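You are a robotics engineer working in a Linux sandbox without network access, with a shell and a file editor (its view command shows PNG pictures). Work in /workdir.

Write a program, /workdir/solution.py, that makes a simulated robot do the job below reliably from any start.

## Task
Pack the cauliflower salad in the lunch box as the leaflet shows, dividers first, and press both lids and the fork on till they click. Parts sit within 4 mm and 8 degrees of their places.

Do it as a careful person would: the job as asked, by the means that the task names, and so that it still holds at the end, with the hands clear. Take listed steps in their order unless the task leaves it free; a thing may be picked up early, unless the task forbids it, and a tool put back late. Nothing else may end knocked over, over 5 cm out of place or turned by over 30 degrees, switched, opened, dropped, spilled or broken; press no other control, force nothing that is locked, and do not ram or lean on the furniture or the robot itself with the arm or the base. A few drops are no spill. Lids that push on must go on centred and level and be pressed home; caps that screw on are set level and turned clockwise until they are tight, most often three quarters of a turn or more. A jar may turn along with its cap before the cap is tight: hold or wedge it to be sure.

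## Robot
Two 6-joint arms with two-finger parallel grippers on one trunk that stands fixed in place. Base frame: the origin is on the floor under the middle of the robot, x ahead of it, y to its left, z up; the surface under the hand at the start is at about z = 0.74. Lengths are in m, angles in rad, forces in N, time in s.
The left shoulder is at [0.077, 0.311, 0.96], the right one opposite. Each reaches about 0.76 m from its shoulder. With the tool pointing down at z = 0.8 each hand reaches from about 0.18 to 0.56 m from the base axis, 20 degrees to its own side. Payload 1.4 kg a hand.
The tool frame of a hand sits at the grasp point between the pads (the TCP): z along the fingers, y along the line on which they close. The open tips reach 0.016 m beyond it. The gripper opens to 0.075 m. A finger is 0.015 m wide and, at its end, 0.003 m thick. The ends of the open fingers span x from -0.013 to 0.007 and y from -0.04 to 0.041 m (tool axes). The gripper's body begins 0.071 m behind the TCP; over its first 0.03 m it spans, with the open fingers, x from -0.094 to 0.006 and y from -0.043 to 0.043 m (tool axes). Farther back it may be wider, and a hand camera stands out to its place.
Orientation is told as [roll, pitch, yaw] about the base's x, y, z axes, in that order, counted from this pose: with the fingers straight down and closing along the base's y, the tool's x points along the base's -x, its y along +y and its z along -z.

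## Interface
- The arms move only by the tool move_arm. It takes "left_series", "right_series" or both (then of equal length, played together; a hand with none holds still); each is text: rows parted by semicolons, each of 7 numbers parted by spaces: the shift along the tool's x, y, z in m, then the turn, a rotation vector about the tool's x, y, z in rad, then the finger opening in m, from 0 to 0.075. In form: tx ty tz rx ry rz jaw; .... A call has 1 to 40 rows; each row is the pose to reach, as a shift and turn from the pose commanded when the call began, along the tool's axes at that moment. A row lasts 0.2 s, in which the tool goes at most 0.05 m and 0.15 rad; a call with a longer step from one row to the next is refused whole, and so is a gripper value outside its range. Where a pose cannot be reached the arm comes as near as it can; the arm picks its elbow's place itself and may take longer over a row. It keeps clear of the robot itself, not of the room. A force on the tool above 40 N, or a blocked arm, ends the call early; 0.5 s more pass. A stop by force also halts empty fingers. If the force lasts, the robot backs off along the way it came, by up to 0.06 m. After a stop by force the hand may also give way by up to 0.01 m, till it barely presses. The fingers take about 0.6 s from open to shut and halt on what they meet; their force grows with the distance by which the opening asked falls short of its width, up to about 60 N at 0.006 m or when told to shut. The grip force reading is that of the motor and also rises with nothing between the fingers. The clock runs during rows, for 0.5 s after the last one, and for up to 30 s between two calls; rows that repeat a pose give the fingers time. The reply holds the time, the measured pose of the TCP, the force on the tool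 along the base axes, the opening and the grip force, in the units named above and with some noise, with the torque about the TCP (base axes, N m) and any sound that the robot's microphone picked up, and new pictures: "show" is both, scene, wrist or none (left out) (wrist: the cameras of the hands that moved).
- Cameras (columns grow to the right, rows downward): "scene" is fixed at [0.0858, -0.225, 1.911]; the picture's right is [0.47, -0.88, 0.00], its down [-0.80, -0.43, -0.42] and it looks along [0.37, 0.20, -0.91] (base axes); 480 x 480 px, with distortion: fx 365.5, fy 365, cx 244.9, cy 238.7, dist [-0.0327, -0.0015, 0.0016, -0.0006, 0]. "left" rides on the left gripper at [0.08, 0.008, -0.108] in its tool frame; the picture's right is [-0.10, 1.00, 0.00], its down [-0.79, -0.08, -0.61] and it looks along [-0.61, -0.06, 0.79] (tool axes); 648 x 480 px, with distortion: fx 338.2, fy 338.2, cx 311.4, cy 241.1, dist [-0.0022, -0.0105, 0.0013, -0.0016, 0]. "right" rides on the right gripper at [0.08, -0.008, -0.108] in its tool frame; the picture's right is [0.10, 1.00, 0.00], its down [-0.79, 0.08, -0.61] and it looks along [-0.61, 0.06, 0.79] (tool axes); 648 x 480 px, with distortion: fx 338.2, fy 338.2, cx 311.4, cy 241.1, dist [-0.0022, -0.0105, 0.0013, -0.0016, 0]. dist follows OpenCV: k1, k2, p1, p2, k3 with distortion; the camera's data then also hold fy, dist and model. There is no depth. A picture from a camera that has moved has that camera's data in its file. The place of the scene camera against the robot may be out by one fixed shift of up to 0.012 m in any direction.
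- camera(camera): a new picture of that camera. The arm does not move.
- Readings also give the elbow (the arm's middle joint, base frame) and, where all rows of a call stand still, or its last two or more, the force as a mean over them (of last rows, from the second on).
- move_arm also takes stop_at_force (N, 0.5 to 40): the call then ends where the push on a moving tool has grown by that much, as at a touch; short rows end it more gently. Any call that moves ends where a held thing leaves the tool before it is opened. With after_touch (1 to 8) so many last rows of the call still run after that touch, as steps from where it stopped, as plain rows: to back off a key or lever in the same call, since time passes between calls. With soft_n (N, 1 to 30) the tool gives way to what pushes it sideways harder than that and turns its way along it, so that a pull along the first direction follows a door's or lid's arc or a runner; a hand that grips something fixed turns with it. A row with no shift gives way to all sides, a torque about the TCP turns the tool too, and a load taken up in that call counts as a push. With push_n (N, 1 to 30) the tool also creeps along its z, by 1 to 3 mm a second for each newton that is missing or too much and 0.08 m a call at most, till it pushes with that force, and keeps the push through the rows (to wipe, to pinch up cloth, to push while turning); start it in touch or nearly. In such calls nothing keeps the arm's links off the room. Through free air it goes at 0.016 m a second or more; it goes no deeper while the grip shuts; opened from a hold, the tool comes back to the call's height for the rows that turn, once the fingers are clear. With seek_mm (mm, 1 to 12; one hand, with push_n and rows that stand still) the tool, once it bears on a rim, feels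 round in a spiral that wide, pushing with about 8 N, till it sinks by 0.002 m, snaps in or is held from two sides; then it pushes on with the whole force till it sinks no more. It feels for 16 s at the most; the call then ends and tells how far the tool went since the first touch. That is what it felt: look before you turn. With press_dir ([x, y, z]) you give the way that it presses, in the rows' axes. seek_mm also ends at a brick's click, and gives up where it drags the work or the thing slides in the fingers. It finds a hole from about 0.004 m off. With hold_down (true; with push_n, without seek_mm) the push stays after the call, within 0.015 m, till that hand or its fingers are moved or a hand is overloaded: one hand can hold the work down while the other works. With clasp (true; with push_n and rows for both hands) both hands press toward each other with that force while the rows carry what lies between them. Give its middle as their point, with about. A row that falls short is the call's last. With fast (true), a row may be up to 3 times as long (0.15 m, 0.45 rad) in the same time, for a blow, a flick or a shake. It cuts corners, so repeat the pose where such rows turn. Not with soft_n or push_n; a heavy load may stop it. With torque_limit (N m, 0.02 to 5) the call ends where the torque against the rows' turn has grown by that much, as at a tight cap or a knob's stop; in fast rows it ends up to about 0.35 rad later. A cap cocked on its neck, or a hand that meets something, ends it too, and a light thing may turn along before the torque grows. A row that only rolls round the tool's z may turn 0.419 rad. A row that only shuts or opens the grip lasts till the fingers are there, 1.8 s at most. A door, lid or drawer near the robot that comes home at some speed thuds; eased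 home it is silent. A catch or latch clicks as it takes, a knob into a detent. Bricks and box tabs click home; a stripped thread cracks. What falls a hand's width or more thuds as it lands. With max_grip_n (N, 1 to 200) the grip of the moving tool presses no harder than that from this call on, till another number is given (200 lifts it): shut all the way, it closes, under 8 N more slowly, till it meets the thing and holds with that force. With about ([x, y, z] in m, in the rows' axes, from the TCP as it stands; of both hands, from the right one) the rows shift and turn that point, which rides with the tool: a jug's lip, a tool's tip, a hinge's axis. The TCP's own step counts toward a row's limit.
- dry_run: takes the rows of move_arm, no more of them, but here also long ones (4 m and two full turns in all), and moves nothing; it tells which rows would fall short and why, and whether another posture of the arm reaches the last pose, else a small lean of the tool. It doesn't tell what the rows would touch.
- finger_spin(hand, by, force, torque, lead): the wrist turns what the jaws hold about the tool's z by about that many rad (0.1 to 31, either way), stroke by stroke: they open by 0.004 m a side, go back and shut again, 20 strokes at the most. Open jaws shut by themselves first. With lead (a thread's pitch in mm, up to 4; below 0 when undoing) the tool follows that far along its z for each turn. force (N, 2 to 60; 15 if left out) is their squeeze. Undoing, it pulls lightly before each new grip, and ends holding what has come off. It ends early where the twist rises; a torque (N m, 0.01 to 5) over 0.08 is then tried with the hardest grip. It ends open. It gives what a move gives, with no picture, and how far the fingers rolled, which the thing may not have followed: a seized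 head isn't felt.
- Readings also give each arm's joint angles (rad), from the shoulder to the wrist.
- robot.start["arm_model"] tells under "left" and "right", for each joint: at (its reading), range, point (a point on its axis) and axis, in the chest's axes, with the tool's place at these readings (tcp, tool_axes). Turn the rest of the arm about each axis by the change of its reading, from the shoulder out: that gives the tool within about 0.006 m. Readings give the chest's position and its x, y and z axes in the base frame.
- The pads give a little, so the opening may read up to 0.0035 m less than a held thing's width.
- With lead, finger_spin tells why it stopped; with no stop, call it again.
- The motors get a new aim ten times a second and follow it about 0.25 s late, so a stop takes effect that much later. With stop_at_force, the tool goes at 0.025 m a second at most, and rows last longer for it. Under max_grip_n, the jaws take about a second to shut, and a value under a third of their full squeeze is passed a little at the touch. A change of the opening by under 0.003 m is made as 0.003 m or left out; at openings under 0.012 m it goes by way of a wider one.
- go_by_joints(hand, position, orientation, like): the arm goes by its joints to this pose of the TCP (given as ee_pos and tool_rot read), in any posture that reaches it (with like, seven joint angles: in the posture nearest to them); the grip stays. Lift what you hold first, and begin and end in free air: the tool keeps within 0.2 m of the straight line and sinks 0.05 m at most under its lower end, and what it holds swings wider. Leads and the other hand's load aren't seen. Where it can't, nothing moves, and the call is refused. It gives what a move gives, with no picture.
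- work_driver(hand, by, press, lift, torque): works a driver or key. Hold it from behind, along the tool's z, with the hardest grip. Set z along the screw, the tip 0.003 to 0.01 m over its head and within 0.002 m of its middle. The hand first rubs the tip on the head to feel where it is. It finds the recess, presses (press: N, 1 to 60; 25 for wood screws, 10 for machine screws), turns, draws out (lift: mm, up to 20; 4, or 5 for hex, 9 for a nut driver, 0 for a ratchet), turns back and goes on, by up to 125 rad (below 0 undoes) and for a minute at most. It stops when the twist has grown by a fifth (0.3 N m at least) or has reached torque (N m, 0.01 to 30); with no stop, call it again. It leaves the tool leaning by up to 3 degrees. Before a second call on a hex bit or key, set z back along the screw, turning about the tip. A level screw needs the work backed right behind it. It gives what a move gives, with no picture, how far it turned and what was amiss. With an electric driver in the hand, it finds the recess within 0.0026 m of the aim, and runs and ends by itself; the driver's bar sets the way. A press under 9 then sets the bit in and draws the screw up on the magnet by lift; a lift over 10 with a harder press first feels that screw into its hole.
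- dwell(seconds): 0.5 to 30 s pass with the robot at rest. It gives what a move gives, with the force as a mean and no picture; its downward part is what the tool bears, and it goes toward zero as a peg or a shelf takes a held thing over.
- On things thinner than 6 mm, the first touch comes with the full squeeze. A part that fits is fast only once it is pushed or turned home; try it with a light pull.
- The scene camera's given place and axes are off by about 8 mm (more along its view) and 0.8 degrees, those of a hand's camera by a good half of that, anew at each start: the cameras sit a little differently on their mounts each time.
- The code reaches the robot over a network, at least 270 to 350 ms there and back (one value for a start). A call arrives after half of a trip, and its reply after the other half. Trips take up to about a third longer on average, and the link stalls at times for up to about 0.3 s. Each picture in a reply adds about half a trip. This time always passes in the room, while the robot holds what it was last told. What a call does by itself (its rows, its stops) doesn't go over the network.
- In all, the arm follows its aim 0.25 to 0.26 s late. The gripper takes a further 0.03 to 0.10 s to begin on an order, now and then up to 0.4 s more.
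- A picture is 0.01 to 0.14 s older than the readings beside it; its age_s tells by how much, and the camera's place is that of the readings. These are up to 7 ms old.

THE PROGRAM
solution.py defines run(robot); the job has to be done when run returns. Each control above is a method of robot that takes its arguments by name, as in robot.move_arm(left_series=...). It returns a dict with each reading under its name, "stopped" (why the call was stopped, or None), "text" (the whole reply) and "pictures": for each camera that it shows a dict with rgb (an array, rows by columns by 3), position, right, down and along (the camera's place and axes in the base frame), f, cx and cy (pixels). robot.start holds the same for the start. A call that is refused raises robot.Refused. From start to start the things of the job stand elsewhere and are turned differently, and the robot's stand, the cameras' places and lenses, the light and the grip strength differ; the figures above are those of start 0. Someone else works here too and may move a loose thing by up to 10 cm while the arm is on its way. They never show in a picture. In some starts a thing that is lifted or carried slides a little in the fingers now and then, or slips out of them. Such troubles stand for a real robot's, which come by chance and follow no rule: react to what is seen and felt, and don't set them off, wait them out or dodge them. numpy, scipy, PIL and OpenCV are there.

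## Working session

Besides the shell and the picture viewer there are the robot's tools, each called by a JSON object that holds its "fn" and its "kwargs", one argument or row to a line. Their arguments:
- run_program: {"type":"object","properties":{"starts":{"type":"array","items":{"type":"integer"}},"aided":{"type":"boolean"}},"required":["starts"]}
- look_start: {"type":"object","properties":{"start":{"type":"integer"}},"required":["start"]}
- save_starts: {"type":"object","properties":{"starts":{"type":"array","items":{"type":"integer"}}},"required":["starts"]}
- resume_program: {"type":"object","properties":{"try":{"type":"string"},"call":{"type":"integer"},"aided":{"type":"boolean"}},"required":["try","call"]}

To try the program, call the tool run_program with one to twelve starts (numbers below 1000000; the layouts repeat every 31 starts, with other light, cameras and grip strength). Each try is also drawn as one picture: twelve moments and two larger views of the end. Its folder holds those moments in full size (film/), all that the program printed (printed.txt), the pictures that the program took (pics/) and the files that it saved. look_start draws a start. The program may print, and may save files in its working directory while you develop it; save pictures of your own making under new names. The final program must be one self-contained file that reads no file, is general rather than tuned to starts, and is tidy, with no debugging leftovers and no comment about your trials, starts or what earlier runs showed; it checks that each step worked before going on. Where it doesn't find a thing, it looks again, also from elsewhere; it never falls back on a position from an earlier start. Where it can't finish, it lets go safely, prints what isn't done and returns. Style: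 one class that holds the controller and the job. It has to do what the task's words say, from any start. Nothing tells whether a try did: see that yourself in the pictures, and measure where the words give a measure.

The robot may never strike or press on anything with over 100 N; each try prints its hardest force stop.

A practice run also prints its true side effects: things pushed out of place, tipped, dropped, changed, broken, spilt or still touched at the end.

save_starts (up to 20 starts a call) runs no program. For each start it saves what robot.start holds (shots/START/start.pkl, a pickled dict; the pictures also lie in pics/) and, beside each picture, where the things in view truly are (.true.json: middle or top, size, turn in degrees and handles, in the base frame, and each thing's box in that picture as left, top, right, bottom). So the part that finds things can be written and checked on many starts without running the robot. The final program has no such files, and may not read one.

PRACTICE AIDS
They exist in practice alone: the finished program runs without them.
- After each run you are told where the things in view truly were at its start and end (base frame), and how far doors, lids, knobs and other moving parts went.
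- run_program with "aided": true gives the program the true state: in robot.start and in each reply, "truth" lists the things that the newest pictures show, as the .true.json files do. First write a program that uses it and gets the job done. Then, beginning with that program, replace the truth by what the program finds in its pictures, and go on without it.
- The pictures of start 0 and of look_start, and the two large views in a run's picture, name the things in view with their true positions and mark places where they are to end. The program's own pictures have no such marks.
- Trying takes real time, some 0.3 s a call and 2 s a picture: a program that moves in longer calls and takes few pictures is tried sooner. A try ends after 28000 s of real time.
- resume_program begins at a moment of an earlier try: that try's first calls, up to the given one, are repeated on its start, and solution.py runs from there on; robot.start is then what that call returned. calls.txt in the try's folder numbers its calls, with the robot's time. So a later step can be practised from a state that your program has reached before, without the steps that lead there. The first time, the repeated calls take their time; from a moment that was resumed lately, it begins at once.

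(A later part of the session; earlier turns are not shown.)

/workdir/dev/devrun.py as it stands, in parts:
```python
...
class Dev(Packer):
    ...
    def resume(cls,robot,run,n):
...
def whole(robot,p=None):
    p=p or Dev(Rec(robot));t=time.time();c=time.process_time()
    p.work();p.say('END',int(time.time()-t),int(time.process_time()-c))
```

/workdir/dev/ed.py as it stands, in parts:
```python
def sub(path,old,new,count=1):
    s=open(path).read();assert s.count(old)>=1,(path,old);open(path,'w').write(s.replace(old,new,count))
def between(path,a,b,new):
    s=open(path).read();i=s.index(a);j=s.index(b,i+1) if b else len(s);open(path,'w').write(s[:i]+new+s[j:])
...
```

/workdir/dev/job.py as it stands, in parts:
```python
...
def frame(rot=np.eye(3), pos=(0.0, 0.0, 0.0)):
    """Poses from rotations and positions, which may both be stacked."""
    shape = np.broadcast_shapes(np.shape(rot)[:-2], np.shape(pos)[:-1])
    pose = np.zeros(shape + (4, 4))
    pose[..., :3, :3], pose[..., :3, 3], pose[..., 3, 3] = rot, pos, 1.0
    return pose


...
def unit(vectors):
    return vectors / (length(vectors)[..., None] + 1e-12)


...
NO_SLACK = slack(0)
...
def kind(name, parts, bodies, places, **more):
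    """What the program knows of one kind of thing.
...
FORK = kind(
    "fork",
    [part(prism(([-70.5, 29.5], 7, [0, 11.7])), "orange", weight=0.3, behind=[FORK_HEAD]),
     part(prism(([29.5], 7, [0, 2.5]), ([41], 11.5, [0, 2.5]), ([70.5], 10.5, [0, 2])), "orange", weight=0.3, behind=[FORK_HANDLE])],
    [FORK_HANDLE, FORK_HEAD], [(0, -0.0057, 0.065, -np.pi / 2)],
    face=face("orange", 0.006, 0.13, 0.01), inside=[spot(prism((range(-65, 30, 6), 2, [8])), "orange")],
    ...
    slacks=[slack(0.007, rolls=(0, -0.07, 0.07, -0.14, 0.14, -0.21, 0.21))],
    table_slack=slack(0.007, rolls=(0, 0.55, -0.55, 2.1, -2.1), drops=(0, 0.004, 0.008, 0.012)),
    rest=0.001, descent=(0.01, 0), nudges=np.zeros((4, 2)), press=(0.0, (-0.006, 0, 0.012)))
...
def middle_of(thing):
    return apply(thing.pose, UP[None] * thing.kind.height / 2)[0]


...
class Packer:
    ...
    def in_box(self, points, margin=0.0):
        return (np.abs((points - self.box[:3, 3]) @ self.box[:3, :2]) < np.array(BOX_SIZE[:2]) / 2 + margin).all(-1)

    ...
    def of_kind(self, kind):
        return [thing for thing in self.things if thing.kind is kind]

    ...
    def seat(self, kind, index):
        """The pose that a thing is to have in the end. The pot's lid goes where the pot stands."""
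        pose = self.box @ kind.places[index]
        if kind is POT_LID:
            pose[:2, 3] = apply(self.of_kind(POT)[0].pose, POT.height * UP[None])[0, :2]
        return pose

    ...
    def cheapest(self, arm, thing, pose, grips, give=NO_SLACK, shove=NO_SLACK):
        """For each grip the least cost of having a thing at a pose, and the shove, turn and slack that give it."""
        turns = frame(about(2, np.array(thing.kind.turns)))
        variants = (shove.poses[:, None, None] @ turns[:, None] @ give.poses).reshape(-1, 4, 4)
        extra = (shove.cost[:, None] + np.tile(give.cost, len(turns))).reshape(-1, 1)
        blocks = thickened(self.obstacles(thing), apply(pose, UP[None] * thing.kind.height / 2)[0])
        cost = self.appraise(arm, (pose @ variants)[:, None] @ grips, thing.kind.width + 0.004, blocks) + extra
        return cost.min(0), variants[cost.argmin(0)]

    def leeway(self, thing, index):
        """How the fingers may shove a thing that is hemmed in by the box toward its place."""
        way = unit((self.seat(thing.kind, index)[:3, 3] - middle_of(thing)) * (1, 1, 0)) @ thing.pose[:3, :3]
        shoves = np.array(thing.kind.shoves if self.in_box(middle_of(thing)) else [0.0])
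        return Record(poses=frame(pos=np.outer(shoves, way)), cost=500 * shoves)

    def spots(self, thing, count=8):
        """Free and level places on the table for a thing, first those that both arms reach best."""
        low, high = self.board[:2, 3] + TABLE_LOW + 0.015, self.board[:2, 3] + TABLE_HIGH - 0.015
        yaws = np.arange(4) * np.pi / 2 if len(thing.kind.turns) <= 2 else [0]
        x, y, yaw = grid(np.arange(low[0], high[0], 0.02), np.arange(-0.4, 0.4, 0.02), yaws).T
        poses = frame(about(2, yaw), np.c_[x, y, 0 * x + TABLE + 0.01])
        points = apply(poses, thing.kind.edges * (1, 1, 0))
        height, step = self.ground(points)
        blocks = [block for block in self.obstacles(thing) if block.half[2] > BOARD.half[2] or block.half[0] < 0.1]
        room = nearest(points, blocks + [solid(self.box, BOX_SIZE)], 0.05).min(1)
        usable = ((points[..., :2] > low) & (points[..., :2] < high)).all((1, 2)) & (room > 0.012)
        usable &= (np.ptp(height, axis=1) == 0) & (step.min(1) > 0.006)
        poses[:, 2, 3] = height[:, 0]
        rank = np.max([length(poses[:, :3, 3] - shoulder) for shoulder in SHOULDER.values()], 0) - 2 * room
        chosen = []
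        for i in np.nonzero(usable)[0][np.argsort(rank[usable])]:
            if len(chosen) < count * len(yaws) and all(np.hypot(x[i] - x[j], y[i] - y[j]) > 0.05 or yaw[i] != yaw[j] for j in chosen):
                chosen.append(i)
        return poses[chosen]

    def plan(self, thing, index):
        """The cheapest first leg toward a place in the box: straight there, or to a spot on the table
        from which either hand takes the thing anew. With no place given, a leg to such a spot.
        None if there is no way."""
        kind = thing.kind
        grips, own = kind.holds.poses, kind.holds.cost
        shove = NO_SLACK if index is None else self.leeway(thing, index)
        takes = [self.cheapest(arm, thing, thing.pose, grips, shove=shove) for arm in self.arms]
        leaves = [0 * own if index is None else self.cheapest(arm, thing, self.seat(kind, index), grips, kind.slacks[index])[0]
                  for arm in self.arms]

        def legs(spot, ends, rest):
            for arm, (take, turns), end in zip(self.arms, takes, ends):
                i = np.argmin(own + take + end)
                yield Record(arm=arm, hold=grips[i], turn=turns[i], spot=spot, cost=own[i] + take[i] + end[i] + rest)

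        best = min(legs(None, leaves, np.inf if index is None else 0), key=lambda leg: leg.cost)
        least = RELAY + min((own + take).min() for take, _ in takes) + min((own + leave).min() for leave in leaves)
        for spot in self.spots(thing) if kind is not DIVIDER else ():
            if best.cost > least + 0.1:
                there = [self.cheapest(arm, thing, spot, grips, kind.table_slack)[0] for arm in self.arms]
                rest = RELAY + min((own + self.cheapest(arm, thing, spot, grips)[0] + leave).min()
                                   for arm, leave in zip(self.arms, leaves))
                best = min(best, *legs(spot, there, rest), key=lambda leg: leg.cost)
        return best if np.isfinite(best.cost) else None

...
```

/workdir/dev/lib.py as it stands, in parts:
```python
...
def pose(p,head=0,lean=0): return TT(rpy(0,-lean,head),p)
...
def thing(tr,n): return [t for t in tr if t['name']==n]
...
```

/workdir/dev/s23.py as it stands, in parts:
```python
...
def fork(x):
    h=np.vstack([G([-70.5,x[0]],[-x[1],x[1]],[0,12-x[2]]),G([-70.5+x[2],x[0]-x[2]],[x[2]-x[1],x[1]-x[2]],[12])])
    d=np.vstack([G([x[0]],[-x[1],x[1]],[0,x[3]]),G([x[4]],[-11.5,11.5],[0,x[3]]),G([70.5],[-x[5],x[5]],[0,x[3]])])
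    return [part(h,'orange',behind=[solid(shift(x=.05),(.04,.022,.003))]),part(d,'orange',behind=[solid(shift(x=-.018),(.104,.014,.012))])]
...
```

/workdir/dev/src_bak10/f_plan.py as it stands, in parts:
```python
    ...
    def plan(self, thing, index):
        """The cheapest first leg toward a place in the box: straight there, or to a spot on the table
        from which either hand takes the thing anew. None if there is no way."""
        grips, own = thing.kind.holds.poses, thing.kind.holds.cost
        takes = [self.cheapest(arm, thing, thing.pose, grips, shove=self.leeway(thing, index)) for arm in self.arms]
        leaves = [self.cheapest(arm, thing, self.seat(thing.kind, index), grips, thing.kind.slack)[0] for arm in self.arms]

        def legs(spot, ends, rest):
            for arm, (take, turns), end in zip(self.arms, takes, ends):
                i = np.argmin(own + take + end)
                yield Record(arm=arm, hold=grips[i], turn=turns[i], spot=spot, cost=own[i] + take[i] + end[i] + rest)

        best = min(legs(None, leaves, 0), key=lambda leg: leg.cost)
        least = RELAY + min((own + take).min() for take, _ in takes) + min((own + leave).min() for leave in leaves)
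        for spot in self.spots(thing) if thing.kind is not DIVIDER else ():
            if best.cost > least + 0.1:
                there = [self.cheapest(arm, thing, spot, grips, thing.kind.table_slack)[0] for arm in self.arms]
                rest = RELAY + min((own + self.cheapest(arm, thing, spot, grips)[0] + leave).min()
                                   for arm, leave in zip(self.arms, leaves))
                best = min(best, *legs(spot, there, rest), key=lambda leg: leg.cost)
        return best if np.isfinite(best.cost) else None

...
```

```bash
cd /workdir/dev; cat src/e_find.py src/g_job.py
```

```text
    # ------------------------------------------------------------------------------ finding the things

    def find_board(self, views):
        """Finds the cutting board, and by it the table's edges, the leaflet and the wall."""
        x, y = self.box[:2, 3]
        for guess in patches(views, BOARD_FACE, (x - 0.02, y + 0.24), (x + 0.15, y + 0.45), 2):
            found = fit(views, guess, [BOARD_TOP], [0.02, 0.02, 0.002, 0.003, 0.003, 0.02], (40, 25, 12, 6, 4))
            if found.share > 0.5:
                self.board = level(*found.pose[:2, 3], TABLE, yaw_of(found.pose))
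                self.room = ROBOT_BODY + carried(self.board, [BOARD, LEAFLET, WALL])
                return True
        return False

    def ground(self, points):
        """The height of what is under points, and their distance from the step at the board's edge."""
        step = distance(points * (1, 1, 0), solid(shift(z=-1 - TABLE) @ self.board, (*2 * BOARD.half[:2], 2)))
        return TABLE + np.where(step < 0, 2 * BOARD.half[2], BOX_FLOOR * self.in_box(points)), np.abs(step)

    def in_box(self, points, margin=0.0):
        return (np.abs((points - self.box[:3, 3]) @ self.box[:3, :2]) < np.array(BOX_SIZE[:2]) / 2 + margin).all(-1)

    def covered(self):
        """Whether the lid lies loose on the box and hides it."""
        return any(not lid.fast and self.in_box(lid.pose[:3, 3], 0.05) and not any(lid is arm.held for arm in self.arms)
                   for lid in self.of_kind(BOX_LID))

    @staticmethod
    def match(kind, guess, views, spread, widths, screens, spots=None):
        """Fits a thing to the views and scores the fit by its outline and by the colours of so many
        spots, or leniently by the first."""
        found = fit(views[:4], guess, kind.parts, spread, widths, screens)
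        if kind is POT_LID:
            sides = sorted(found.pose @ rolled(kind.height, 0, np.pi), key=tilt_of)
            found.pose = sides[1] if hollow(views[:4], sides[0]) else sides[0]
        fills = [filling(views, found.pose, area, screens, not spots) for area in kind.inside[:spots or 1]]
        found.fills = fills
        found.score = found.share * float(ramp(found.seen, 0.1, 0.3)) * np.prod(fills)
        found.sure = found.score > 0.5 and min(fills) > 0.85 and tilt_of(found.pose) < 0.06
        return found

    def examine(self, kind, guess, views, screens, lift=0.0):
        """Fits a thing near a rough pose, in each of the ways in which it may lie there, on the ground or
        on something that lifts it."""
        middle = apply(guess, UP[None] * kind.height / 2)[0]
        views = sorted([view for view in views if in_view(view, middle + UP * kind.height / 2)],
                       key=lambda view: length(view.pose[:3, 3] - middle))
        floor, step = self.ground(middle)
        upright = level(*middle[:2], guess[2, 3] if lift else floor + (0.005 if kind is DIVIDER else 0), yaw_of(guess))
        firm, loose = (0.002, 0.003, 1.0), (0.005, 0.15, 0.94)      # spread in height and tilt, and credit
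        tries = [(upright @ level(0, 0, 0, turn), *(loose if lift else firm)) for turn in ((0, np.pi) if kind is FORK else (0,))]
        if tilt_of(guess) > 0.06 or guess[2, 3] > upright[2, 3] + 0.004:
            tries.append((guess, *loose))
        at_edge = len(kind.turns) > 2 and step < 0.03
        if at_edge:
            outward = np.round(np.arctan2(*(middle - self.board[:3, 3])[1::-1]) / (np.pi / 2)) * np.pi / 2
            tries += [(level(*middle[:2], 2 * (TABLE + BOARD.half[2]) - floor), *firm),
                      (level(*middle[:2], TABLE + 0.006, outward) @ frame(about(1, 0.25)), 0.005, 0.2, 0.94)]
        spots = 1 if kind is CUCUMBER and self.in_box(middle) else len(kind.inside)     # its skin is too dark there
        finds = []

        def attempt(pose, rise, tilt, credit):
            spread = [0.01, 0.01, rise, tilt, tilt, max(1e-3 if len(kind.turns) > 2 else 0.1, tilt * (tilt > 0.1))]
            widths = (40, 25, 16, 10, 7, 6) if kind is BOX_LID and credit < 1 else (16, 10, 7, 6)
            found = self.match(kind, pose, views, spread, widths, screens, spots)
            support = self.ground(apply(found.pose, ring(0.008, 0)))[0].max()
            found.score *= 0.6 if at_edge and credit == 1 and abs(found.pose[2, 3] - support) > 0.005 else credit
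            finds.append(found)
            return found.score > 0.88

        if not any(attempt(*each) for each in tries):
            best = max(finds, key=lambda found: found.score).pose @ shift(z=kind.height / 2)
            for fall in kind.falls:
                pose = level(*best[:3, 3], yaw_of(best)) @ shift(z=-kind.height / 2) @ fall
                if attempt(pose, 0.003 + lift / 10, 0.15, 0.9) or max(found.score for found in finds) < 0.1:
                    break
        self.last_finds = finds
        return max(finds, key=lambda found: found.score)

    def detect(self, views, middle, extent, least):
        """Adds the missing things that the views show around a point. By the box they may lie on top of something."""
        low = np.maximum(middle[:2] - extent, self.board[:2, 3] + TABLE_LOW)
        high = np.minimum(middle[:2] + extent, self.board[:2, 3] + TABLE_HIGH)
        self.admit(self.candidates(views, low, high, 0.0), least)
        low, high = np.maximum(low, self.box[:2, 3] - (0.13, 0.17)), np.minimum(high, self.box[:2, 3] + (0.13, 0.17))
        self.admit([found for lift in (0.016, 0.032, 0.048, 0.064) for found in self.candidates(views, low, high, lift)],
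                   max(least, 0.45))

    def candidates(self, views, low, high, lift):
        """Fits of the missing kinds of things within these bounds. Those that have misled before count less."""
        screens, finds = self.screens(), []
        for kind in filter(self.missing, STEPS) if (high - low > 0.01).all() else ():
            for guess in patches(views, kind.face, low, high, len(kind.places) + 5, lift):
                if distance(guess[:3, 3] + 0.02 * UP, carried(self.board, [LEAFLET])[0]) > 0.01:
                    found = self.examine(kind, guess, views, screens, lift)
                    found.kind = kind
                    found.score *= 0.6 ** sum(other is kind and length(place - found.pose[:3, 3]) < 0.03
                                              for other, place in self.refuted)
                    finds.append(found)
        self.all_finds = finds
        return finds

    def admit(self, finds, least):
        """Takes the best of the fits for things, unless they lie within something else."""
        for found in sorted(finds, key=lambda found: (found.kind is not BOX_LID, -found.score)):
            kind, foot = found.kind, found.pose[:3, 3]
            thing = Record(kind=kind, pose=found.pose, sure=found.sure, place=None, fast=False, doubted=False, tries=0)
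            clash = (any(length(middle_of(thing) - middle_of(other)) < 0.025 for other in self.things)
                     or kind is DIVIDER and nearest(foot[None], self.solids(None, "bodies"), 0.01)[0] < 0
                     or kind is BOX_LID and self.in_box(foot, 0.06) and foot[2] < TABLE + 0.015)
            if found.score > least and not clash and self.missing(kind):
                self.things.append(thing)

    def of_kind(self, kind):
        return [thing for thing in self.things if thing.kind is kind]

    def missing(self, kind):
        return len(kind.places) - len(self.of_kind(kind))

    def survey(self):
        """Looks over the whole table, from other sides too as long as something is missing."""
        for turn, lean, ahead in ((0, 0.1, 0), (0.6, 0.25, 0.04), (-0.6, 0.0, -0.03)):
            views = []
            for arm, targets in ((self.left, ((-0.12, 0.1), (0.1, 0.2), (0.1, 0.44), (-0.1, 0.48), (-0.1, 0.27))),
                                 (self.right, ((0.06, -0.35), (-0.11, -0.3), (-0.13, -0.05), (0.02, -0.03)))):
                for x, y in targets:
                    views.append(self.look_at(arm, self.box[:3, 3] + (x + ahead, y, 0), 0.28, lean, turn))
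            views = [view for view in views if view]
            if self.board is not None or self.find_board(views):
                self.things = [thing for thing in self.things if thing.place is not None]
                self.detect(views, self.box[:3, 3], 1.0, 0.3)
                if not any(self.missing(kind) for kind in STEPS):
                    return
        if self.board is None:
            raise RuntimeError("the cutting board was not found")

    def follow_box(self, view):
        """Takes the box to be where this view shows it, with all that is in it. Tells whether it is shown."""
        if self.covered():
            return False
        guess = level(*self.box[:2, 3], TABLE, yaw_of(self.box))
        lid = next((thing for thing in self.of_kind(BOX_LID) if thing.fast), None)
        if view.arm.held and view.arm.held.kind is BOX_LID:
            view = cleared(view)
        slots = [FILLED_SLOTS[thing.place] for thing in self.of_kind(DIVIDER) if thing.fast]
        found = fit([view], guess, SHUT_BOX if lid else [BOX_SHELL] + BOX_RINGS + slots,
                    [0.002, 0.002, 0.0008, 0.003, 0.003, 0.01], (14, 8, 4, 3), self.solids(lid, "screens"))
        self.last_box = found
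        if found.share < 0.4 or found.visible < 24:
            return False
        self.move_box(found.pose)
        return True

    def move_box(self, pose):
        for thing in self.things:
            if self.in_box(middle_of(thing)) and not any(thing is arm.held for arm in self.arms):
                thing.pose = pose @ inverse(self.box) @ thing.pose
        self.box = pose

    def recover_box(self, arm):
        """Finds the box anew from farther off."""
        for turn, lean in ((0, 0.1), (0.5, 0.3), (-0.5, 0.0)):
            view = self.look_at(arm, self.box[:3, 3], 0.3, lean, turn)
            found = view and not self.follow_box(view) and self.find_box(view)
            if found:
                self.move_box(level(*found.pose[:2, 3], TABLE, yaw_of(found.pose)))
            if view and self.follow_box(view):
                return
        raise RuntimeError("the lunch box was lost from sight")

    def confirm(self, thing, views, tilt=0.003):
        """Corrects the pose of a thing by views that should show it. Tells whether they do."""
        tilt = max(tilt, 0.05 * (tilt_of(thing.pose) > 0.06))
        spread = [0.006, 0.006, 0.0015 + 0.01 * tilt, tilt, tilt, 1e-3 if len(thing.kind.turns) > 2 else 0.05]
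        found = self.match(thing.kind, thing.pose, views, spread, (20, 12, 6, 4), self.screens(thing))
        self.last_confirm = found
        if found.score > 0.25:
            thing.pose = found.pose
        return found.score > 0.25

    def look_around(self, point):
        """Close views of a place from three sides. In the box they are steep, and lined up on the box."""
        arm = min(self.arms, key=lambda arm: length(point - SHOULDER[arm.side]))
        boxed, views = self.in_box(point) and not self.covered(), []
        for turn, lean in ((-0.7, 0.1), (0.0, -0.1), (0.7, 0.1)) if boxed else ((-0.9, 0.6), (0.0, 0.1), (0.9, 0.6)):
            view = self.look_at(arm, point, 0.21, lean, turn)
            if view and (not boxed or self.follow_box(view)):
                view.box = self.box
                views.append(view)
        for view in views:
            view.pose = self.box @ inverse(view.box) @ view.pose
        if boxed and not views:
            self.recover_box(arm)
        return views

    def study(self, thing):
        """Looks closely at a thing that was not seen well. If it is not plainly there, a better fit is
        sought around it, and if it is gone, over the whole table."""
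        middle = middle_of(thing)
        views = self.look_around(middle)
        found = self.examine(thing.kind, thing.pose, views, self.screens(thing))
        self.things = [other for other in self.things if other is not thing]
        if found.score < 0.3 and thing.doubted:
            self.refuted.append((thing.kind, thing.pose[:3, 3]))
        if found.score < 0.7:
            self.detect(views, middle, 0.11, max(0.5, found.score + 0.1))
        if self.missing(thing.kind) and found.score > 0.3:
            thing.pose, thing.sure = found.pose, True
            self.things.append(thing)
            return
        if self.missing(thing.kind):
            self.survey()
        for other in self.of_kind(thing.kind):
            if length(middle_of(other) - middle) < 0.01:
                other.sure = other.doubted = True

    # ------------------------------------------------------------------------------ the job

    def misplacement(self, thing, index):
        """How far a thing is from a place, as a share of the 4 mm and 8 degrees that are allowed.
        A divider is judged by its ends, which have to be between the ribs."""
        kind = thing.kind
        gap = inverse(self.seat(kind, index)) @ thing.pose
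        turn = 0 if len(kind.turns) > 2 else np.abs((yaw_of(gap) - np.array(kind.turns) + np.pi) % (2 * np.pi) - np.pi).min()
        x, y, z = apply(gap, UP[None] * kind.height / 2)[0]
        away = abs(y) + turn * PLATE_BODY.half[0] if kind is DIVIDER else np.hypot(x, y)
        return max(away / 0.004, (z - kind.height / 2) / 0.005, np.hypot(tilt_of(gap), turn) / np.radians(8))

    def next_move(self, kind):
        """The thing to be packed next and the number of its place. What lies amiss in the box comes
        first, and places at the walls come before those in the middle."""
        own = self.of_kind(kind)
        free = [i for i in range(len(kind.places)) if i not in [thing.place for thing in own]]
        loose = [thing for thing in own if thing.place is None]
        moves = [(thing, i) for thing in loose if self.in_box(middle_of(thing)) for i in free]
        if moves:
            return min(moves, key=lambda move: (kind.places[move[1]][0, 3] == 0,
                                                length(self.seat(kind, move[1])[:3, 3] - middle_of(move[0]))))
        return min(loose, key=lambda thing: thing.tries + length(middle_of(thing) - self.box[:3, 3])), free[0]

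    def advance(self, thing, index):
        """Brings a thing one step nearer to its place: by a push if that is enough, else in the fingers."""
        kind, boxed, self.clicked = thing.kind, self.in_box(middle_of(thing)), False
        amiss = self.misplacement(thing, index)
        if not kind.press and amiss < self.allowance(thing):
            thing.place, thing.fast = index, kind is DIVIDER
            return
        slides, upright = kind.free and boxed and thing.tries < 8, tilt_of(thing.pose) < 0.06
        if slides and kind is CUCUMBER and upright and amiss < 4 and self.slide(thing, index, self.side_strokes):
            return
        leg = self.plan(thing, index)
        slides &= kind is CUCUMBER or not upright or thing.tries > 4
        if leg:
            self.carry(thing, index, leg)
        elif kind.press and amiss < 1.2:
            self.fasten(thing, index)
        elif not (slides and self.slide(thing, index, self.top_strokes)):
            thing.sure, thing.tries = False, thing.tries + 1
            if boxed:
                self.make_room(thing)

    def make_room(self, thing):
        """Takes a neighbour of a thing that the fingers cannot get at out of the box again."""
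        others = [other for other in self.of_kind(thing.kind) if other is not thing and not other.fast and self.in_box(middle_of(other))]
        for other in sorted(others, key=lambda other: length(middle_of(other) - middle_of(thing))):
            leg = length(middle_of(other) - middle_of(thing)) < 0.08 and self.plan(other, None)
            if leg:
                other.place = None
                self.carry(other, None, leg)
                return

    def carry(self, thing, index, leg):
        """Carries a thing along one leg, and checks how it has come to rest."""
        kind, boxed, fallen = thing.kind, self.in_box(middle_of(thing)), tilt_of(thing.pose) > 0.5
        meant = thing.pose @ leg.turn @ leg.hold
        picked = self.pick(thing, leg)
        thing.tries += bool(boxed or not picked)
        if not picked:
            self.shunned.append(meant)
            return
        arm = leg.arm
        if not any(arm.held and self.put(arm, leg.spot, index) for _ in range(5 if kind is DIVIDER else 2)):
            thing.tries += 1
            if arm.held:
                self.let_go(arm)
        elif leg.spot is not None:
            thing.sure = not fallen and self.confirm(thing, [self.look(arm)])
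        elif kind.press:
            self.fasten(thing, index)
        else:
            view, thing.place = self.look(arm), index
            if not (self.follow_box(view) and self.confirm(thing, [view]) and self.misplacement(thing, index) < 0.6):
                self.inspect([thing])
            if kind is DIVIDER and thing.place is not None:
                thing.fast, thing.pose = True, self.seat(kind, index)

    def fasten(self, thing, index):
        """Presses home a thing that lies on its place, unless it has clicked already."""
        thing.place = index
        if not self.clicked and (thing.kind is not FORK or self.inspect([thing])):
            self.press(thing)
        if self.clicked:
            thing.fast, thing.sure, thing.pose = True, True, self.seat(thing.kind, index)
        else:
            thing.place, thing.sure = None, False

    @staticmethod
    def allowance(thing):
        """The misplacement that passes. It leaves room for errors of measurement, less after each try."""
        return min(0.72 + 0.04 * thing.tries, 1.0)

    def inspect(self, things):
        """Measures packed things from three sides; those that are amiss count as loose again."""
        views = self.look_around(np.mean([middle_of(thing) for thing in things], 0))
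        for thing in things:
            thing.sure = self.confirm(thing, views, 0.03)
            if thing.sure and thing.kind in (FLORET, FORK):     # one that has fallen over looks much the same
                pose = self.examine(thing.kind, thing.pose, views, self.screens(thing)).pose
                thing.pose = pose if tilt_of(pose) > (0.5 if thing.kind is FLORET else min(0.3 + 0.1 * thing.tries, 0.8)) else thing.pose
            if not thing.sure or self.misplacement(thing, thing.place) > self.allowance(thing):
                thing.place = None
        return all(thing.place is not None for thing in things)

    def pack(self, kind):
        for _ in range(10 * len(kind.places) + 10):
            own = self.of_kind(kind)
            doubtful = [thing for thing in self.things if not thing.sure and (thing.kind is kind or self.in_box(middle_of(thing)))]
            if self.missing(kind):
                self.survey()
                if self.missing(kind):
                    raise RuntimeError(f"a {kind.name} was not found")
            elif doubtful:
                self.study(doubtful[0])
            elif any(thing.place is None for thing in own):
                self.advance(*self.next_move(kind))
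            elif not kind.free or self.inspect(own):
                return
        raise RuntimeError(f"a {kind.name} is not in its place")

    def prepare(self):
        self.locate_box()
        for arm in (self.right, self.left):
            self.calibrate(arm)
        self.sightings = []
        self.survey()

    def review(self):
        """Measures the loose food once more before the lid shuts it in, and repacks what has shifted."""
        for kind in (FLORET, CUCUMBER):
            for thing in self.of_kind(kind):
                thing.tries = max(thing.tries, 2)
            self.pack(kind)

    def work(self):
        try:
            self.prepare()
            for kind in STEPS:
                if kind is BOX_LID:
                    self.review()
                self.pack(kind)
        except (RuntimeError, ValueError, self.robot.Refused) as trouble:
            print("Stopped:", trouble)
        for arm in self.arms:
            if arm.held:
                self.let_go(arm)
            self.park(arm)
        undone = [kind.name for kind in STEPS if sum(thing.place is not None for thing in self.of_kind(kind)) < len(kind.places)]
        print("Not done: " + ", ".join(undone) if undone else "The lunch box is packed and shut, with the fork on it.")
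```

```bash
cd /workdir/dev; cat s120.py; cat devrun.py; cat sol_job.py; cat brief.sh; cat ed.py; cat mk.sh; cat s87b.py
```

```text
from vw import *
from s87b import *
def show(s,t,index=0):
    t1=time.time();l=Packer.plan(s,t,index)
    if l is None: print('  none',round(time.time()-t1,1));return
    o='  %s cost %.1f t%.1f pick %s'%(l.arm.side,l.cost,time.time()-t1,dg(angles_of(t.pose@l.turn@l.hold)))
    if l.spot is not None:
        c,(v,)=s.cheapest(l.arm,t,l.spot,l.hold[None],t.kind.table_slack);g=l.spot@v@l.hold
        o+=' spot %s put %s tilt %d low %.1f route %s'%(l.spot[:2,3].round(2),dg(angles_of(g)),np.degrees(tilt_of(v)),1e3*(apply(l.spot@v,t.kind.edges)[:,2].min()-l.spot[2,3]),route(s,t,l,g))
    print(o)
def route(s,t,l,g):
    a=l.arm;q,p=a.q,t.pose;start=raised(t.pose@l.turn@l.hold,HOVER);a.q=s.joints(a,start);a.held,a.grip=t,l.hold
    r=s.route(a,raised(g,HOVER),.015);a.q,a.held=q,None;return r is not None
if __name__=='__main__':
  for run in ('039_start15','039_start12','039_start13','039_start16','039_start17','038_start65','038_start68'):
    cks=sorted(int(f.split('ck')[-1][:-4]) for f in glob.glob('/workdir/runs/%s/ck*.pkl'%run))
    s=load_ck(run,cks[2]);s.things=[t for t in s.things if t.kind in (FORK,POT_LID,BOX_LID,POT,DIVIDER)];print(run,s.box[:2,3].round(2))
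    s.of_kind(POT)[0].pose=s.seat(POT,0)
    t=s.of_kind(POT_LID)[0];p=t.pose;t.pose=p@rolled(.012,np.pi)[0];show(s,t);t.pose=s.seat(POT_LID,0)
    s.of_kind(BOX_LID)[0].pose=s.seat(BOX_LID,0)
    t=s.of_kind(FORK)[0];p=t.pose
    for r in (np.pi/2,np.pi): t.pose=p@rolled(.0117,r)[0];show(s,t)
    t.pose=s.seat(FORK,0)@rolled(.0117,-np.pi/2)[0];show(s,t)
"""Development runner: logs against the truth and keeps checkpoints."""
from job import *
from harness import *
import glob
NAMES={'floret':'raw floret','corn cup':'sweet corn cup','fork':'picnic fork'}
def mm(x): return np.round(np.asarray(x,float)*1e3,1).tolist()
def dg(x): return np.round(np.degrees(x),1).tolist()
class Dev(Packer):
    quiet=True
    def say(s,*a): print(s.robot.n,*a,flush=True)
    def look(s,arm):
        v=super().look(arm);v.n=s.robot.n
        for t in s.robot.truth or []:
            if t['name']=='lunch box': s.tbox=t
        pickle.dump((s.robot.n,arm.side,v.pose,s.tool(arm),s.box,[(t.kind.name,t.pose,t.place,t is arm.held) for t in s.things],arm.grip if arm.held else None,arm.greys[:20],arm.width),open('views.pkl','ab'))
        return v
    def true(s,thing):
        T=[t for t in s.robot.truth or [] if t['name']==NAMES.get(thing.kind.name,thing.kind.name)]
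        return min(T,key=lambda t:length(t['centre']-middle_of(thing))) if T else None
    def err(s,thing):
        t=s.true(thing)
        return 'e%s t%d/%d'%(mm(middle_of(thing)-t['centre']),np.degrees(tilt_of(thing.pose)),t['tilt']) if t else ''
    def rel(s,thing):
        """estimated and true offset from the nearest place, in the box frame"""
        t=s.true(thing);P=min(thing.kind.places,key=lambda P:length((s.box@P)[:3,3]-thing.pose[:3,3]));m=P[:3,3]+UP*thing.kind.height/2
        e=apply(inverse(s.box),middle_of(thing)[None])[0]-m;o='est%s t%d'%(mm(e),np.degrees(tilt_of(thing.pose)))
        if t and hasattr(s,'tbox'): o+=' TRUE%s t%d'%(mm(about(2,-yaw_of(s.box))@(np.array(t['centre'])-s.tbox['centre']+(0,0,.025))-m),t['tilt'])
        return o
    def confirm(s,thing,views,*a):
        before=thing.pose;r=super().confirm(thing,views,*a);f=s.last_confirm
        s.say('  confirm',thing.kind.name[:8],len(views),'sc%.2f seen%.2f'%(f.score,f.seen),'d',mm(f.pose[:3,3]-before[:3,3]),s.rel(thing) if s.in_box(middle_of(thing)) else s.err(thing));return r
    def follow_box(s,view):
        if s.covered(): s.say('  covered');return False
        b=s.box;r=super().follow_box(view);f=s.last_box
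        if not s.quiet or not r: s.say('  box sh%.2f seen%.2f'%(f.share,f.seen),'d',mm(f.pose[:3,3]-b[:3,3]),dg(yaw_of(f.pose)-yaw_of(b)),'z',mm(f.pose[2,3]-TABLE),'e',mm(f.pose[:2,3]-s.tbox['centre'][:2]) if hasattr(s,'tbox') else '')
        return r
    def check_grip(s,arm,view):
        g=inverse(arm.grip);r=super().check_grip(arm,view);f=s.last_grip;d=offset(inverse(s.tool(arm))@f.pose,g)
        s.say('  grip sc%.2f seen%.2f'%(f.score,f.seen),'w',mm(arm.width),'d',mm(d[:3]),dg(d[3:]),s.err(arm.held));return r
    def lower(s,arm,goal,heights,lever):
        r=super().lower(arm,goal,heights,lever);d=offset(s.tool(arm),goal)
        s.say('  down',mm(d[:3]),dg(d[3:]),'att',np.round(np.degrees(angles_of(goal))).tolist(),'F',arm.force.round(0).tolist());return r
    def line_up(s,arm,goal,entry,lever):
        r=super().line_up(arm,goal,entry,lever)
        if not r: s.say('  HELD UP',mm(offset(s.tool(arm),goal)[:3]),'F',arm.force.round(0).tolist())
        return r
    def release(s,arm):
        t=arm.held
        if s.in_box(middle_of(t)): s.say('  let go',s.rel(t).split(' TRUE')[0],'F',arm.force.round(0).tolist())
        super().release(arm)
    def pick(s,thing,leg):
        s.say('PICK',thing.kind.name,thing.pose[:2,3].round(3),leg.arm.side,'cost%.1f'%leg.cost,'direct' if leg.spot is None else leg.spot[:2,3].round(2))
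        r=super().pick(thing,leg)
        if not r: s.say('  PICK FAILED w',mm(leg.arm.width))
        return r
    def put(s,*a):
        r=super().put(*a)
        if not r: s.say('  PUT FAILED')
        return r
    def press(s,thing):
        s.say('PRESS',thing.kind.name);s.last_force=None;super().press(thing);s.say('  pressed',s.last_force,s.clicked)
    def slide(s,thing,index,strokes):
        s.say('SLIDE',strokes.__name__,s.rel(thing));r=super().slide(thing,index,strokes)
        s.say('  slid to',s.rel(thing).split(' TRUE')[0]) if r else s.say('  NO SLIDE')
        return r
    def study(s,thing):
        s.say('STUDY',thing.kind.name,thing.pose[:2,3].round(3));super().study(thing);s.say('  studied',[round(float(f.score),2) for f in s.last_finds],s.rel(thing) if s.in_box(middle_of(thing)) else s.err(thing))
    def inspect(s,things):
        s.say('INSPECT',len(things));return super().inspect(things)
    def survey(s):
        s.say('SURVEY');super().survey();s.say('  missing',[(k.name,s.missing(k)) for k in STEPS if s.missing(k)],'unsure',[t.kind.name for t in s.things if not t.sure])
    def admit(s,finds,least):
        n=len(s.things);super().admit(finds,least)
        if n>3 and finds: s.say('  admit',[(f.kind.name[:6],round(float(f.score),2)) for f in finds if f.score>.15],[(t.kind.name,s.err(t)) for t in s.things[n:]])
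    def plan(s,thing,place):
        r=super().plan(thing,place)
        if r is None: s.say('NO PLAN',thing.kind.name,thing.pose[:3,3].round(3),dg(tilt_of(thing.pose)))
        return r
    def prepare(s):
        if s.box is None: super().prepare()
    def next_move(s,kind):
        s.save();return super().next_move(kind)
    def pack(s,kind):
        s.save();super().pack(kind);s.say('DONE',kind.name)
    def save(s):
        pickle.dump({k:v for k,v in s.__dict__.items() if k not in('robot','drops','stage') and not k.startswith(('last_','all_'))},open('ck%d.pkl'%s.robot.n,'wb'))
    @classmethod
    def resume(cls,robot,run,n):
        s=cls.__new__(cls);s.__dict__.update(pickle.load(open('/workdir/runs/%s/ck%d.pkl'%(run,n),'rb')));s.robot=Rec(robot);s.robot.n=n
        for t in s.things: t.kind=[k for k in STEPS if k.name==t.kind.name][0]
        s.shunned=getattr(s,'shunned',[]);s.clicked=False;s.refuted=[([k for k in STEPS if k.name==a.name][0],b) for a,b in getattr(s,'refuted',[])]
        for a in s.arms: a.slipped=False
        for t in s.things: t.doubted=getattr(t,'doubted',False)
        if run.startswith('013'):
            s.room=ROBOT_BODY+carried(s.board,[BOARD,LEAFLET,WALL])+s.room[5:]
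            for t in s.of_kind(DIVIDER): t.pose,t.fast=s.seat(DIVIDER,t.place),True
        return s
class Drop(Dev):
    """Practice only: opens the fingers at chosen moments. drops: {kind name: [stage or None for each carry]}"""
    drops={};stage=None
    def fumble(s,arm):
        s.say('*** DROP',arm.held.kind.name,s.stage,arm.held.pose[:3,3].round(3));s.stage=None
        Packer.play(s,arm,[arm.aim]*3,min(OPEN,arm.width+.012));Packer.play(s,arm,[arm.aim]*6,0.0)
    def pick(s,thing,leg):
        r=super().pick(thing,leg);todo=s.drops.get(thing.kind.name)
        s.stage=todo.pop(0) if r and todo else None
        if s.stage=='rise': s.fumble(leg.arm);return False
        return r
    def drive(s,arm,path,**o):
        if arm.held and isinstance(s.stage,float):
            super().drive(arm,path[:int(len(path)*s.stage)+1]);s.fumble(arm);return 'lost'
        return super().drive(arm,path,**o)
    def line_up(s,arm,goal,entry,lever):
        if arm.held and s.stage=='hover': s.fumble(arm)
        if arm.held and s.stage=='half': s.creep(arm,raised(goal,.035),lever);s.fumble(arm)
        return super().line_up(arm,goal,entry,lever)
def whole(robot,p=None):
    p=p or Dev(Rec(robot));t=time.time();c=time.process_time()
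    p.work();p.say('END',int(time.time()-t),int(time.process_time()-c))
import sys; sys.path.insert(0,'/workdir/dev')
from devrun import *
def run(robot): whole(robot)
#!/bin/bash
# compact view of a dev log
grep -v "grip sc\|confirm floret 3\|confirm cucumber 3" /workdir/runs/$1/printed.txt | grep -v "confirm.* e\[" | grep -v "down \[" | sed 's/cucumber chunk/cuc/; s/seen[0-9.]* d \[[^]]*\] //; s/ F \[.*//; s/ \+/ /g' | cut -c1-110
def sub(path,old,new,count=1):
    s=open(path).read();assert s.count(old)>=1,(path,old);open(path,'w').write(s.replace(old,new,count))
def between(path,a,b,new):
    s=open(path).read();i=s.index(a);j=s.index(b,i+1) if b else len(s);open(path,'w').write(s[:i]+new+s[j:])
A,B,C,D,E,F,G=['/workdir/dev/src/'+n+'.py' for n in('a_base','b_pics','c_things','d_ctrl','e_find','f_plan','g_job')]
#!/bin/bash
cd /workdir/dev; cat src/*.py > job.py
from devrun import *
class R: 
    n=0;truth=None
def load_ck(run,n):
    s=Dev.__new__(Dev);s.__dict__.update(pickle.load(open('/workdir/runs/%s/ck%d.pkl'%(run,n),'rb')));s.robot=R()
    for t in s.things: t.kind=[k for k in STEPS if k.name==t.kind.name][0]
    return s
```

```bash
cd /workdir/dev; cp -r src src_bak14; cat > e_.py <<'EOF'
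from ed import *
sub(F,'''        extra = (shove.cost[:, None] + np.tile(give.cost, len(turns))).reshape(-1, 1)
''','''        extra = (shove.cost[:, None] + np.tile(give.cost, len(turns))).reshape(-1, 1)
        extra = np.where((variants[:, 2, 2:3] < 0.5) & (grips[:, 2, 2] < 0.1), np.inf, extra)
''')
sub(F,'''        """For each grip the least cost of having a thing at a pose, and the shove, turn and slack that give it."""''',
'''        """For each grip the least cost of having a thing at a pose, and the shove, turn and slack that
        give it. A steep slack is only for turning over a thing that was taken upside down."""''')
sub(C,"rolls=(0, 0.55, -0.55, 2.1, -2.1), drops=(0, 0.004, 0.008, 0.012)","rolls=(0, 0.5, -0.5, 0.68, -0.68, 2.2, -2.2), drops=(0, 0.004, 0.008, 0.012)")
EOF
python e_.py; ./mk.sh; OMP_NUM_THREADS=1 timeout 560 python s120.py
```

```text
039_start15 [ 0.5  -0.13]
  left cost 15.3 t2.7 pick [-15.0, 44.7, 0.0] spot [0.35 0.  ] put [60.0, -69.4, 0.0] tilt 65 low 45.3 route True
  right cost 7.1 t1.9 pick [90.6, 0.0, -0.0] spot [0.39 0.  ] put [90.0, -0.0, -51.0] tilt 38 low 5.2 route True
  right cost 14.8 t1.9 pick [-89.4, -14.9, 0.0] spot [0.39 0.  ] put [77.9, -8.7, -54.9] tilt 126 low 5.1 route True
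  right cost 6.5 t1.6 pick [89.8, 15.1, -0.1] spot [0.39 0.  ] put [101.7, 9.3, -52.0] tilt 38 low 5.2 route True
039_start12 [0.5  0.07]
  left cost 16.8 t2.1 pick [15.0, 44.7, -0.0] spot [0.35 0.26] put [105.0, -69.4, 0.0] tilt 65 low 45.3 route True
  right cost 6.4 t1.8 pick [117.7, 7.4, -0.0] spot [0.39 0.06] put [95.8, 4.7, -51.3] tilt 38 low 5.2 route True
  right cost 14.1 t1.8 pick [117.7, 7.4, -0.0] spot [0.39 0.06] put [96.0, 4.4, -54.2] tilt 126 low 5.1 route True
  left cost 6.0 t1.7 pick [90.2, -0.0, -0.1] spot [0.39 0.26] put [-0.0, -0.0, -51.0] tilt 38 low 5.2 route True
039_start13 [ 0.4  -0.03]
  left cost 15.6 t2.3 pick [75.0, 44.7, 0.0] spot [0.25 0.1 ] put [75.0, -69.4, 0.0] tilt 65 low 45.3 route True
  right cost 6.3 t1.9 pick [104.4, -0.0, -0.0] spot [ 0.29 -0.2 ] put [-0.0, -0.0, 61.4] tilt 28 low 5.8 route True
  right cost 13.6 t1.9 pick [104.4, -0.0, -0.0] spot [ 0.29 -0.2 ] put [-0.0, -0.0, 53.9] tilt 126 low 5.1 route True
  none 1.9
039_start16 [ 0.58 -0.03]
  left cost 21.2 t1.5 pick [0.0, 44.7, -0.0] spot [0.45 0.14] put [-135.0, -69.4, 0.0] tilt 65 low 45.3 route True
  left cost 9.0 t1.5 pick [-91.1, 14.9, 0.0] spot [0.49 0.26] put [103.1, 7.1, -62.2] tilt 28 low 5.8 route True
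  right cost 15.7 t1.5 pick [88.9, 7.5, -0.0] spot [0.43 0.06] put [96.0, 4.4, -54.2] tilt 126 low 5.1 route True
  none 1.5
039_start17 [ 0.5  -0.03]
  left cost 16.2 t1.9 pick [-60.0, 44.7, -0.0] spot [0.35 0.1 ] put [75.0, -69.4, 0.0] tilt 65 low 45.3 route True
  left cost 7.0 t1.7 pick [-92.0, -0.0, 0.0] spot [0.39 0.16] put [0.0, -0.0, -61.4] tilt 28 low 5.8 route True
  left cost 14.3 t1.6 pick [-92.0, -0.0, 0.0] spot [0.39 0.16] put [0.0, -0.0, -53.9] tilt 126 low 5.1 route True
  left cost 7.6 t1.7 pick [-89.5, 22.2, 0.0] spot [0.39 0.06] put [-107.7, 13.8, 53.2] tilt 38 low 5.2 route True
038_start65 [ 0.44 -0.11]
  left cost 16.3 t2.1 pick [45.0, 44.7, -0.0] spot [0.3  0.06] put [60.0, -69.4, 0.0] tilt 65 low 45.3 route True
  left cost 7.1 t1.8 pick [-89.6, 0.0, 0.0] spot [0.4  0.08] put [0.0, -0.0, -51.0] tilt 38 low 5.2 route True
  left cost 14.1 t1.8 pick [-89.6, 0.0, 0.0] spot [0.4  0.08] put [0.0, -0.0, -53.9] tilt 126 low 5.1 route True
  right cost 7.4 t1.8 pick [84.0, 0.0, 0.1] spot [0.34 0.08] put [180.0, -0.0, -51.0] tilt 38 low 5.2 route True
038_start68 [ 0.5  -0.03]
  left cost 17.4 t2.0 pick [60.0, 44.7, 0.0] spot [0.35 0.08] put [75.0, -69.4, 0.0] tilt 65 low 45.3 route True
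  right cost 7.8 t1.7 pick [100.8, 0.0, -0.0] spot [ 0.39 -0.12] put [90.0, -0.0, -51.0] tilt 38 low 5.2 route True
  right cost 14.9 t1.6 pick [-79.2, 7.4, 0.0] spot [0.39 0.12] put [96.0, 4.4, -54.2] tilt 126 low 5.1 route True
  left cost 7.8 t1.6 pick [-90.2, 29.7, -0.1] spot [0.39 0.06] put [-114.0, 18.2, 54.9] tilt 38 low 5.2 route True
```

```bash
cd /workdir/dev; cat > e_.py <<'EOF'
from ed import *
between(F,'    def leeway(','    def spots(','''    def leeway(self, thing, index):
        """How the fingers may move a thing that is hard to get at as they take it: in the box they
        shove it toward its place, and on the lid they roll the fork."""
        if index is None or not self.in_box(middle_of(thing)):
            return NO_SLACK
        if thing.kind is FORK:
            return FORK.slacks[0]
        way = unit((self.seat(thing.kind, index)[:3, 3] - middle_of(thing)) * (1, 1, 0)) @ thing.pose[:3, :3]
        return Record(poses=frame(pos=np.outer(thing.kind.shoves, way)), cost=500 * np.array(thing.kind.shoves))

''')
sub(F,'''        shove = NO_SLACK if index is None else self.leeway(thing, index)
        takes = [self.cheapest(arm, thing, thing.pose, grips, shove=shove) for arm in self.arms]
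''','''        takes = [self.cheapest(arm, thing, thing.pose, grips, shove=self.leeway(thing, index)) for arm in self.arms]
''')
EOF
python e_.py; ./mk.sh; OMP_NUM_THREADS=1 timeout 560 python s120.py | grep -v "tilt 65\|tilt 126"; cat /workdir/dev/harness.py 2>/dev/null || find /workdir -name harness.py | xargs cat; ls /workdir/runs/039_start15/ck* | tail; ./brief.sh 039_start15 | sed -n '/DONE lunch box lid/,$p' | head -40
```

```text
039_start15 [ 0.5  -0.13]
  right cost 7.1 t1.6 pick [90.6, 0.0, -0.0] spot [0.39 0.  ] put [90.0, -0.0, -51.0] tilt 38 low 5.2 route True
  right cost 6.5 t1.5 pick [89.8, 15.1, -0.1] spot [0.39 0.  ] put [101.7, 9.3, -52.0] tilt 38 low 5.2 route True
039_start12 [0.5  0.07]
  right cost 6.4 t1.7 pick [117.7, 7.4, -0.0] spot [0.39 0.06] put [95.8, 4.7, -51.3] tilt 38 low 5.2 route True
  left cost 6.0 t1.7 pick [90.2, -0.0, -0.1] spot [0.39 0.26] put [-0.0, -0.0, -51.0] tilt 38 low 5.2 route True
039_start13 [ 0.4  -0.03]
  right cost 6.3 t2.0 pick [104.4, -0.0, -0.0] spot [ 0.29 -0.2 ] put [-0.0, -0.0, 61.4] tilt 28 low 5.8 route True
  right cost 7.8 t1.8 pick [89.9, -7.1, -11.9] spot [0.35 0.16] put [174.2, -4.7, -51.3] tilt 38 low 5.2 route True
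039_start16 [ 0.58 -0.03]
  left cost 9.0 t1.4 pick [-91.1, 14.9, 0.0] spot [0.49 0.26] put [103.1, 7.1, -62.2] tilt 28 low 5.8 route True
  left cost 9.4 t1.4 pick [90.4, -14.6, -12.3] spot [0.43 0.06] put [78.3, -9.3, -52.0] tilt 38 low 5.2 route True
039_start17 [ 0.5  -0.03]
  left cost 7.0 t1.6 pick [-92.0, -0.0, 0.0] spot [0.39 0.16] put [0.0, -0.0, -61.4] tilt 28 low 5.8 route True
  left cost 7.5 t1.7 pick [-91.2, 22.2, 4.4] spot [0.39 0.06] put [-107.7, 13.8, 53.2] tilt 38 low 5.2 route True
038_start65 [ 0.44 -0.11]
  left cost 7.1 t1.8 pick [-89.6, 0.0, 0.0] spot [0.4  0.08] put [0.0, -0.0, -51.0] tilt 38 low 5.2 route True
  right cost 7.4 t1.7 pick [84.0, 0.0, 0.1] spot [0.34 0.08] put [180.0, -0.0, -51.0] tilt 38 low 5.2 route True
038_start68 [ 0.5  -0.03]
  right cost 7.8 t1.7 pick [100.8, 0.0, -0.0] spot [ 0.39 -0.12] put [90.0, -0.0, -51.0] tilt 38 low 5.2 route True
  right cost 7.7 t1.7 pick [93.1, 22.2, -8.6] spot [0.39 0.12] put [107.7, 13.8, -53.2] tilt 38 low 5.2 route True
"""Development only: records every call, and keeps checkpoints for resume_program."""
import pickle,sys,os,time,traceback,cv2,numpy as np
np.set_printoptions(precision=4,suppress=True,linewidth=170)
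class Rec:
    def __init__(s,robot):
        s.r=robot;s.Refused=robot.Refused;s.start=robot.start;s.n=0;s.f=open('log.pkl','wb');s.truth=robot.start.get('truth');s.put('start',{},robot.start);s.last=robot.start
    def put(s,name,kw,r):
        r=dict(r);r['pictures']={k:{**p,'rgb':cv2.imencode('.png',p['rgb'],[cv2.IMWRITE_PNG_COMPRESSION,1])[1]} for k,p in (r.get('pictures') or {}).items()}
        pickle.dump((name,kw,r),s.f);s.f.flush()
    def __getattr__(s,name):
        def call(**kw):
            r=getattr(s.r,name)(**kw);s.n+=1;s.put(name,kw,r);s.last=r
            if r.get('truth'): s.truth=r['truth']
            notes=[l for l in r['text'].split('\n') if l and not l.startswith(('left_','right_','chest','time','stops so','left joints allow','right joints allow'))]
            if notes and name!='camera': print('   !',s.n,name,notes)
            return r
        return call
def load(path):
    out=[]
    with open(path+'/log.pkl','rb') as f:
        while True:
            try: out.append(pickle.load(f))
            except EOFError: return out
def decode(r):
    r=dict(r);r['pictures']={k:{**p,'rgb':cv2.imdecode(p['rgb'],1)} for k,p in r['pictures'].items()};return r
class Replay:
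    def __init__(s,path,at=0): s.L=load(path);s.start=decode(s.L[0][2]);s.n=at;s.Refused=KeyError;s.truth=None
    def __getattr__(s,name):
        def call(**kw):
            s.n+=1;assert s.L[s.n][0]==name,(s.n,name,s.L[s.n][0]);r=decode(s.L[s.n][2]);s.truth=r.get('truth') or s.truth;s.last=r;return r
        return call
def sheet(ims,cols,path='/workdir/dev/a.png',flip=True):
    ims=[np.clip(i[::-1,::-1] if flip else i,0,255).astype(np.uint8) for i in ims];ims+=[ims[0]*0]*(-len(ims)%cols)
    cv2.imwrite(path,np.vstack([np.hstack(ims[r:r+cols]) for r in range(0,len(ims),cols)])[...,::-1])
/workdir/runs/039_start15/ck689.pkl
/workdir/runs/039_start15/ck71.pkl
/workdir/runs/039_start15/ck753.pkl
/workdir/runs/039_start15/ck790.pkl
/workdir/runs/039_start15/ck828.pkl
/workdir/runs/039_start15/ck865.pkl
/workdir/runs/039_start15/ck901.pkl
/workdir/runs/039_start15/ck939.pkl
/workdir/runs/039_start15/ck971.pkl
/workdir/runs/039_start15/ck98.pkl
689 DONE lunch box lid
689 PICK fork [ 0.351 -0.214] right cost1.1 direct
713 let go est[-4.1, -3.0, 4.4] t7
715 INSPECT 1
721 confirm fork 3 sc0.60 est[-0.5, -1.5, -0.1] t0
721 PRESS fork
724 confirm fork 1 sc0.74 est[-0.7, -2.2, 0.2] t0
747 pressed 37 False
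747 STUDY fork [ 0.503 -0.136]
753 admit [('fork', 0.25), ('fork', 0.18), ('fork', 0.15)] []
753 admit [('fork', 0.35), ('fork', 0.36), ('fork', 0.18), ('fork', 0.35), ('fork', 0.42), ('fork', 0.28), ('f
753 studied [0.11, 0.0] est[0.2, -2.4, -1.0] t16
753 PICK fork [ 0.501 -0.134] right cost0.0 direct
755 confirm fork 1 sc0.71 est[0.8, 1.4, -1.2] t13
776 let go est[-1.2, -0.1, -0.1] t0
778 INSPECT 1
784 confirm fork 3 sc0.43 est[0.2, -4.0, 0.0] t0
784 STUDY fork [ 0.499 -0.136]
790 admit [('fork', 0.16)] []
790 admit [('fork', 0.32), ('fork', 0.32), ('fork', 0.24), ('fork', 0.16), ('fork', 0.38), ('fork', 0.35), ('f
790 studied [0.1, 0.01] est[1.5, -5.0, -0.2] t17
790 PICK fork [ 0.502 -0.137] right cost0.1 direct
792 confirm fork 1 sc0.88 est[1.9, -1.2, -1.0] t12
814 let go est[-0.2, -0.6, 0.8] t0
816 INSPECT 1
822 confirm fork 3 sc0.42 est[0.3, -4.9, 0.1] t0
822 STUDY fork [ 0.5 -0.137]
828 admit [('fork', 0.24)] []
828 admit [('fork', 0.32), ('fork', 0.33), ('fork', 0.29), ('fork', 0.19), ('fork', 0.35), ('fork', 0.34), ('f
828 studied [0.11, 0.01] est[1.7, -5.9, -0.1] t17
828 PICK fork [ 0.503 -0.138] right cost0.3 direct
830 confirm fork 1 sc0.83 est[2.0, -2.2, -0.8] t12
851 let go est[0.1, -0.6, 1.7] t0
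853 INSPECT 1
859 confirm fork 3 sc0.42 est[0.3, -5.5, -0.1] t0
859 STUDY fork [ 0.499 -0.138]
865 admit [('fork', 0.18)] []
865 admit [('fork', 0.33), ('fork', 0.34), ('fork', 0.26), ('fork', 0.36), ('fork', 0.35), ('fork', 0.26), ('f
865 studied [0.11, 0.0] est[1.4, -6.3, 0.0] t17
865 PICK fork [ 0.502 -0.138] right cost0.3 direct
```

```bash
cd /workdir; cat > solution.py <<'EOF'
import sys; sys.path.insert(0,'/workdir/dev')
from devrun import *
def run(robot):
    p=Dev.resume(robot,'039_start15',753)
    p.of_kind(FORK)[0].sure=False;p.of_kind(FORK)[0].tries=0
    p.review=lambda:None
    pack=p.pack
    p.pack=lambda k: pack(k) if k is FORK else None
    whole(robot,p)
EOF
```

```text
(no output)
```

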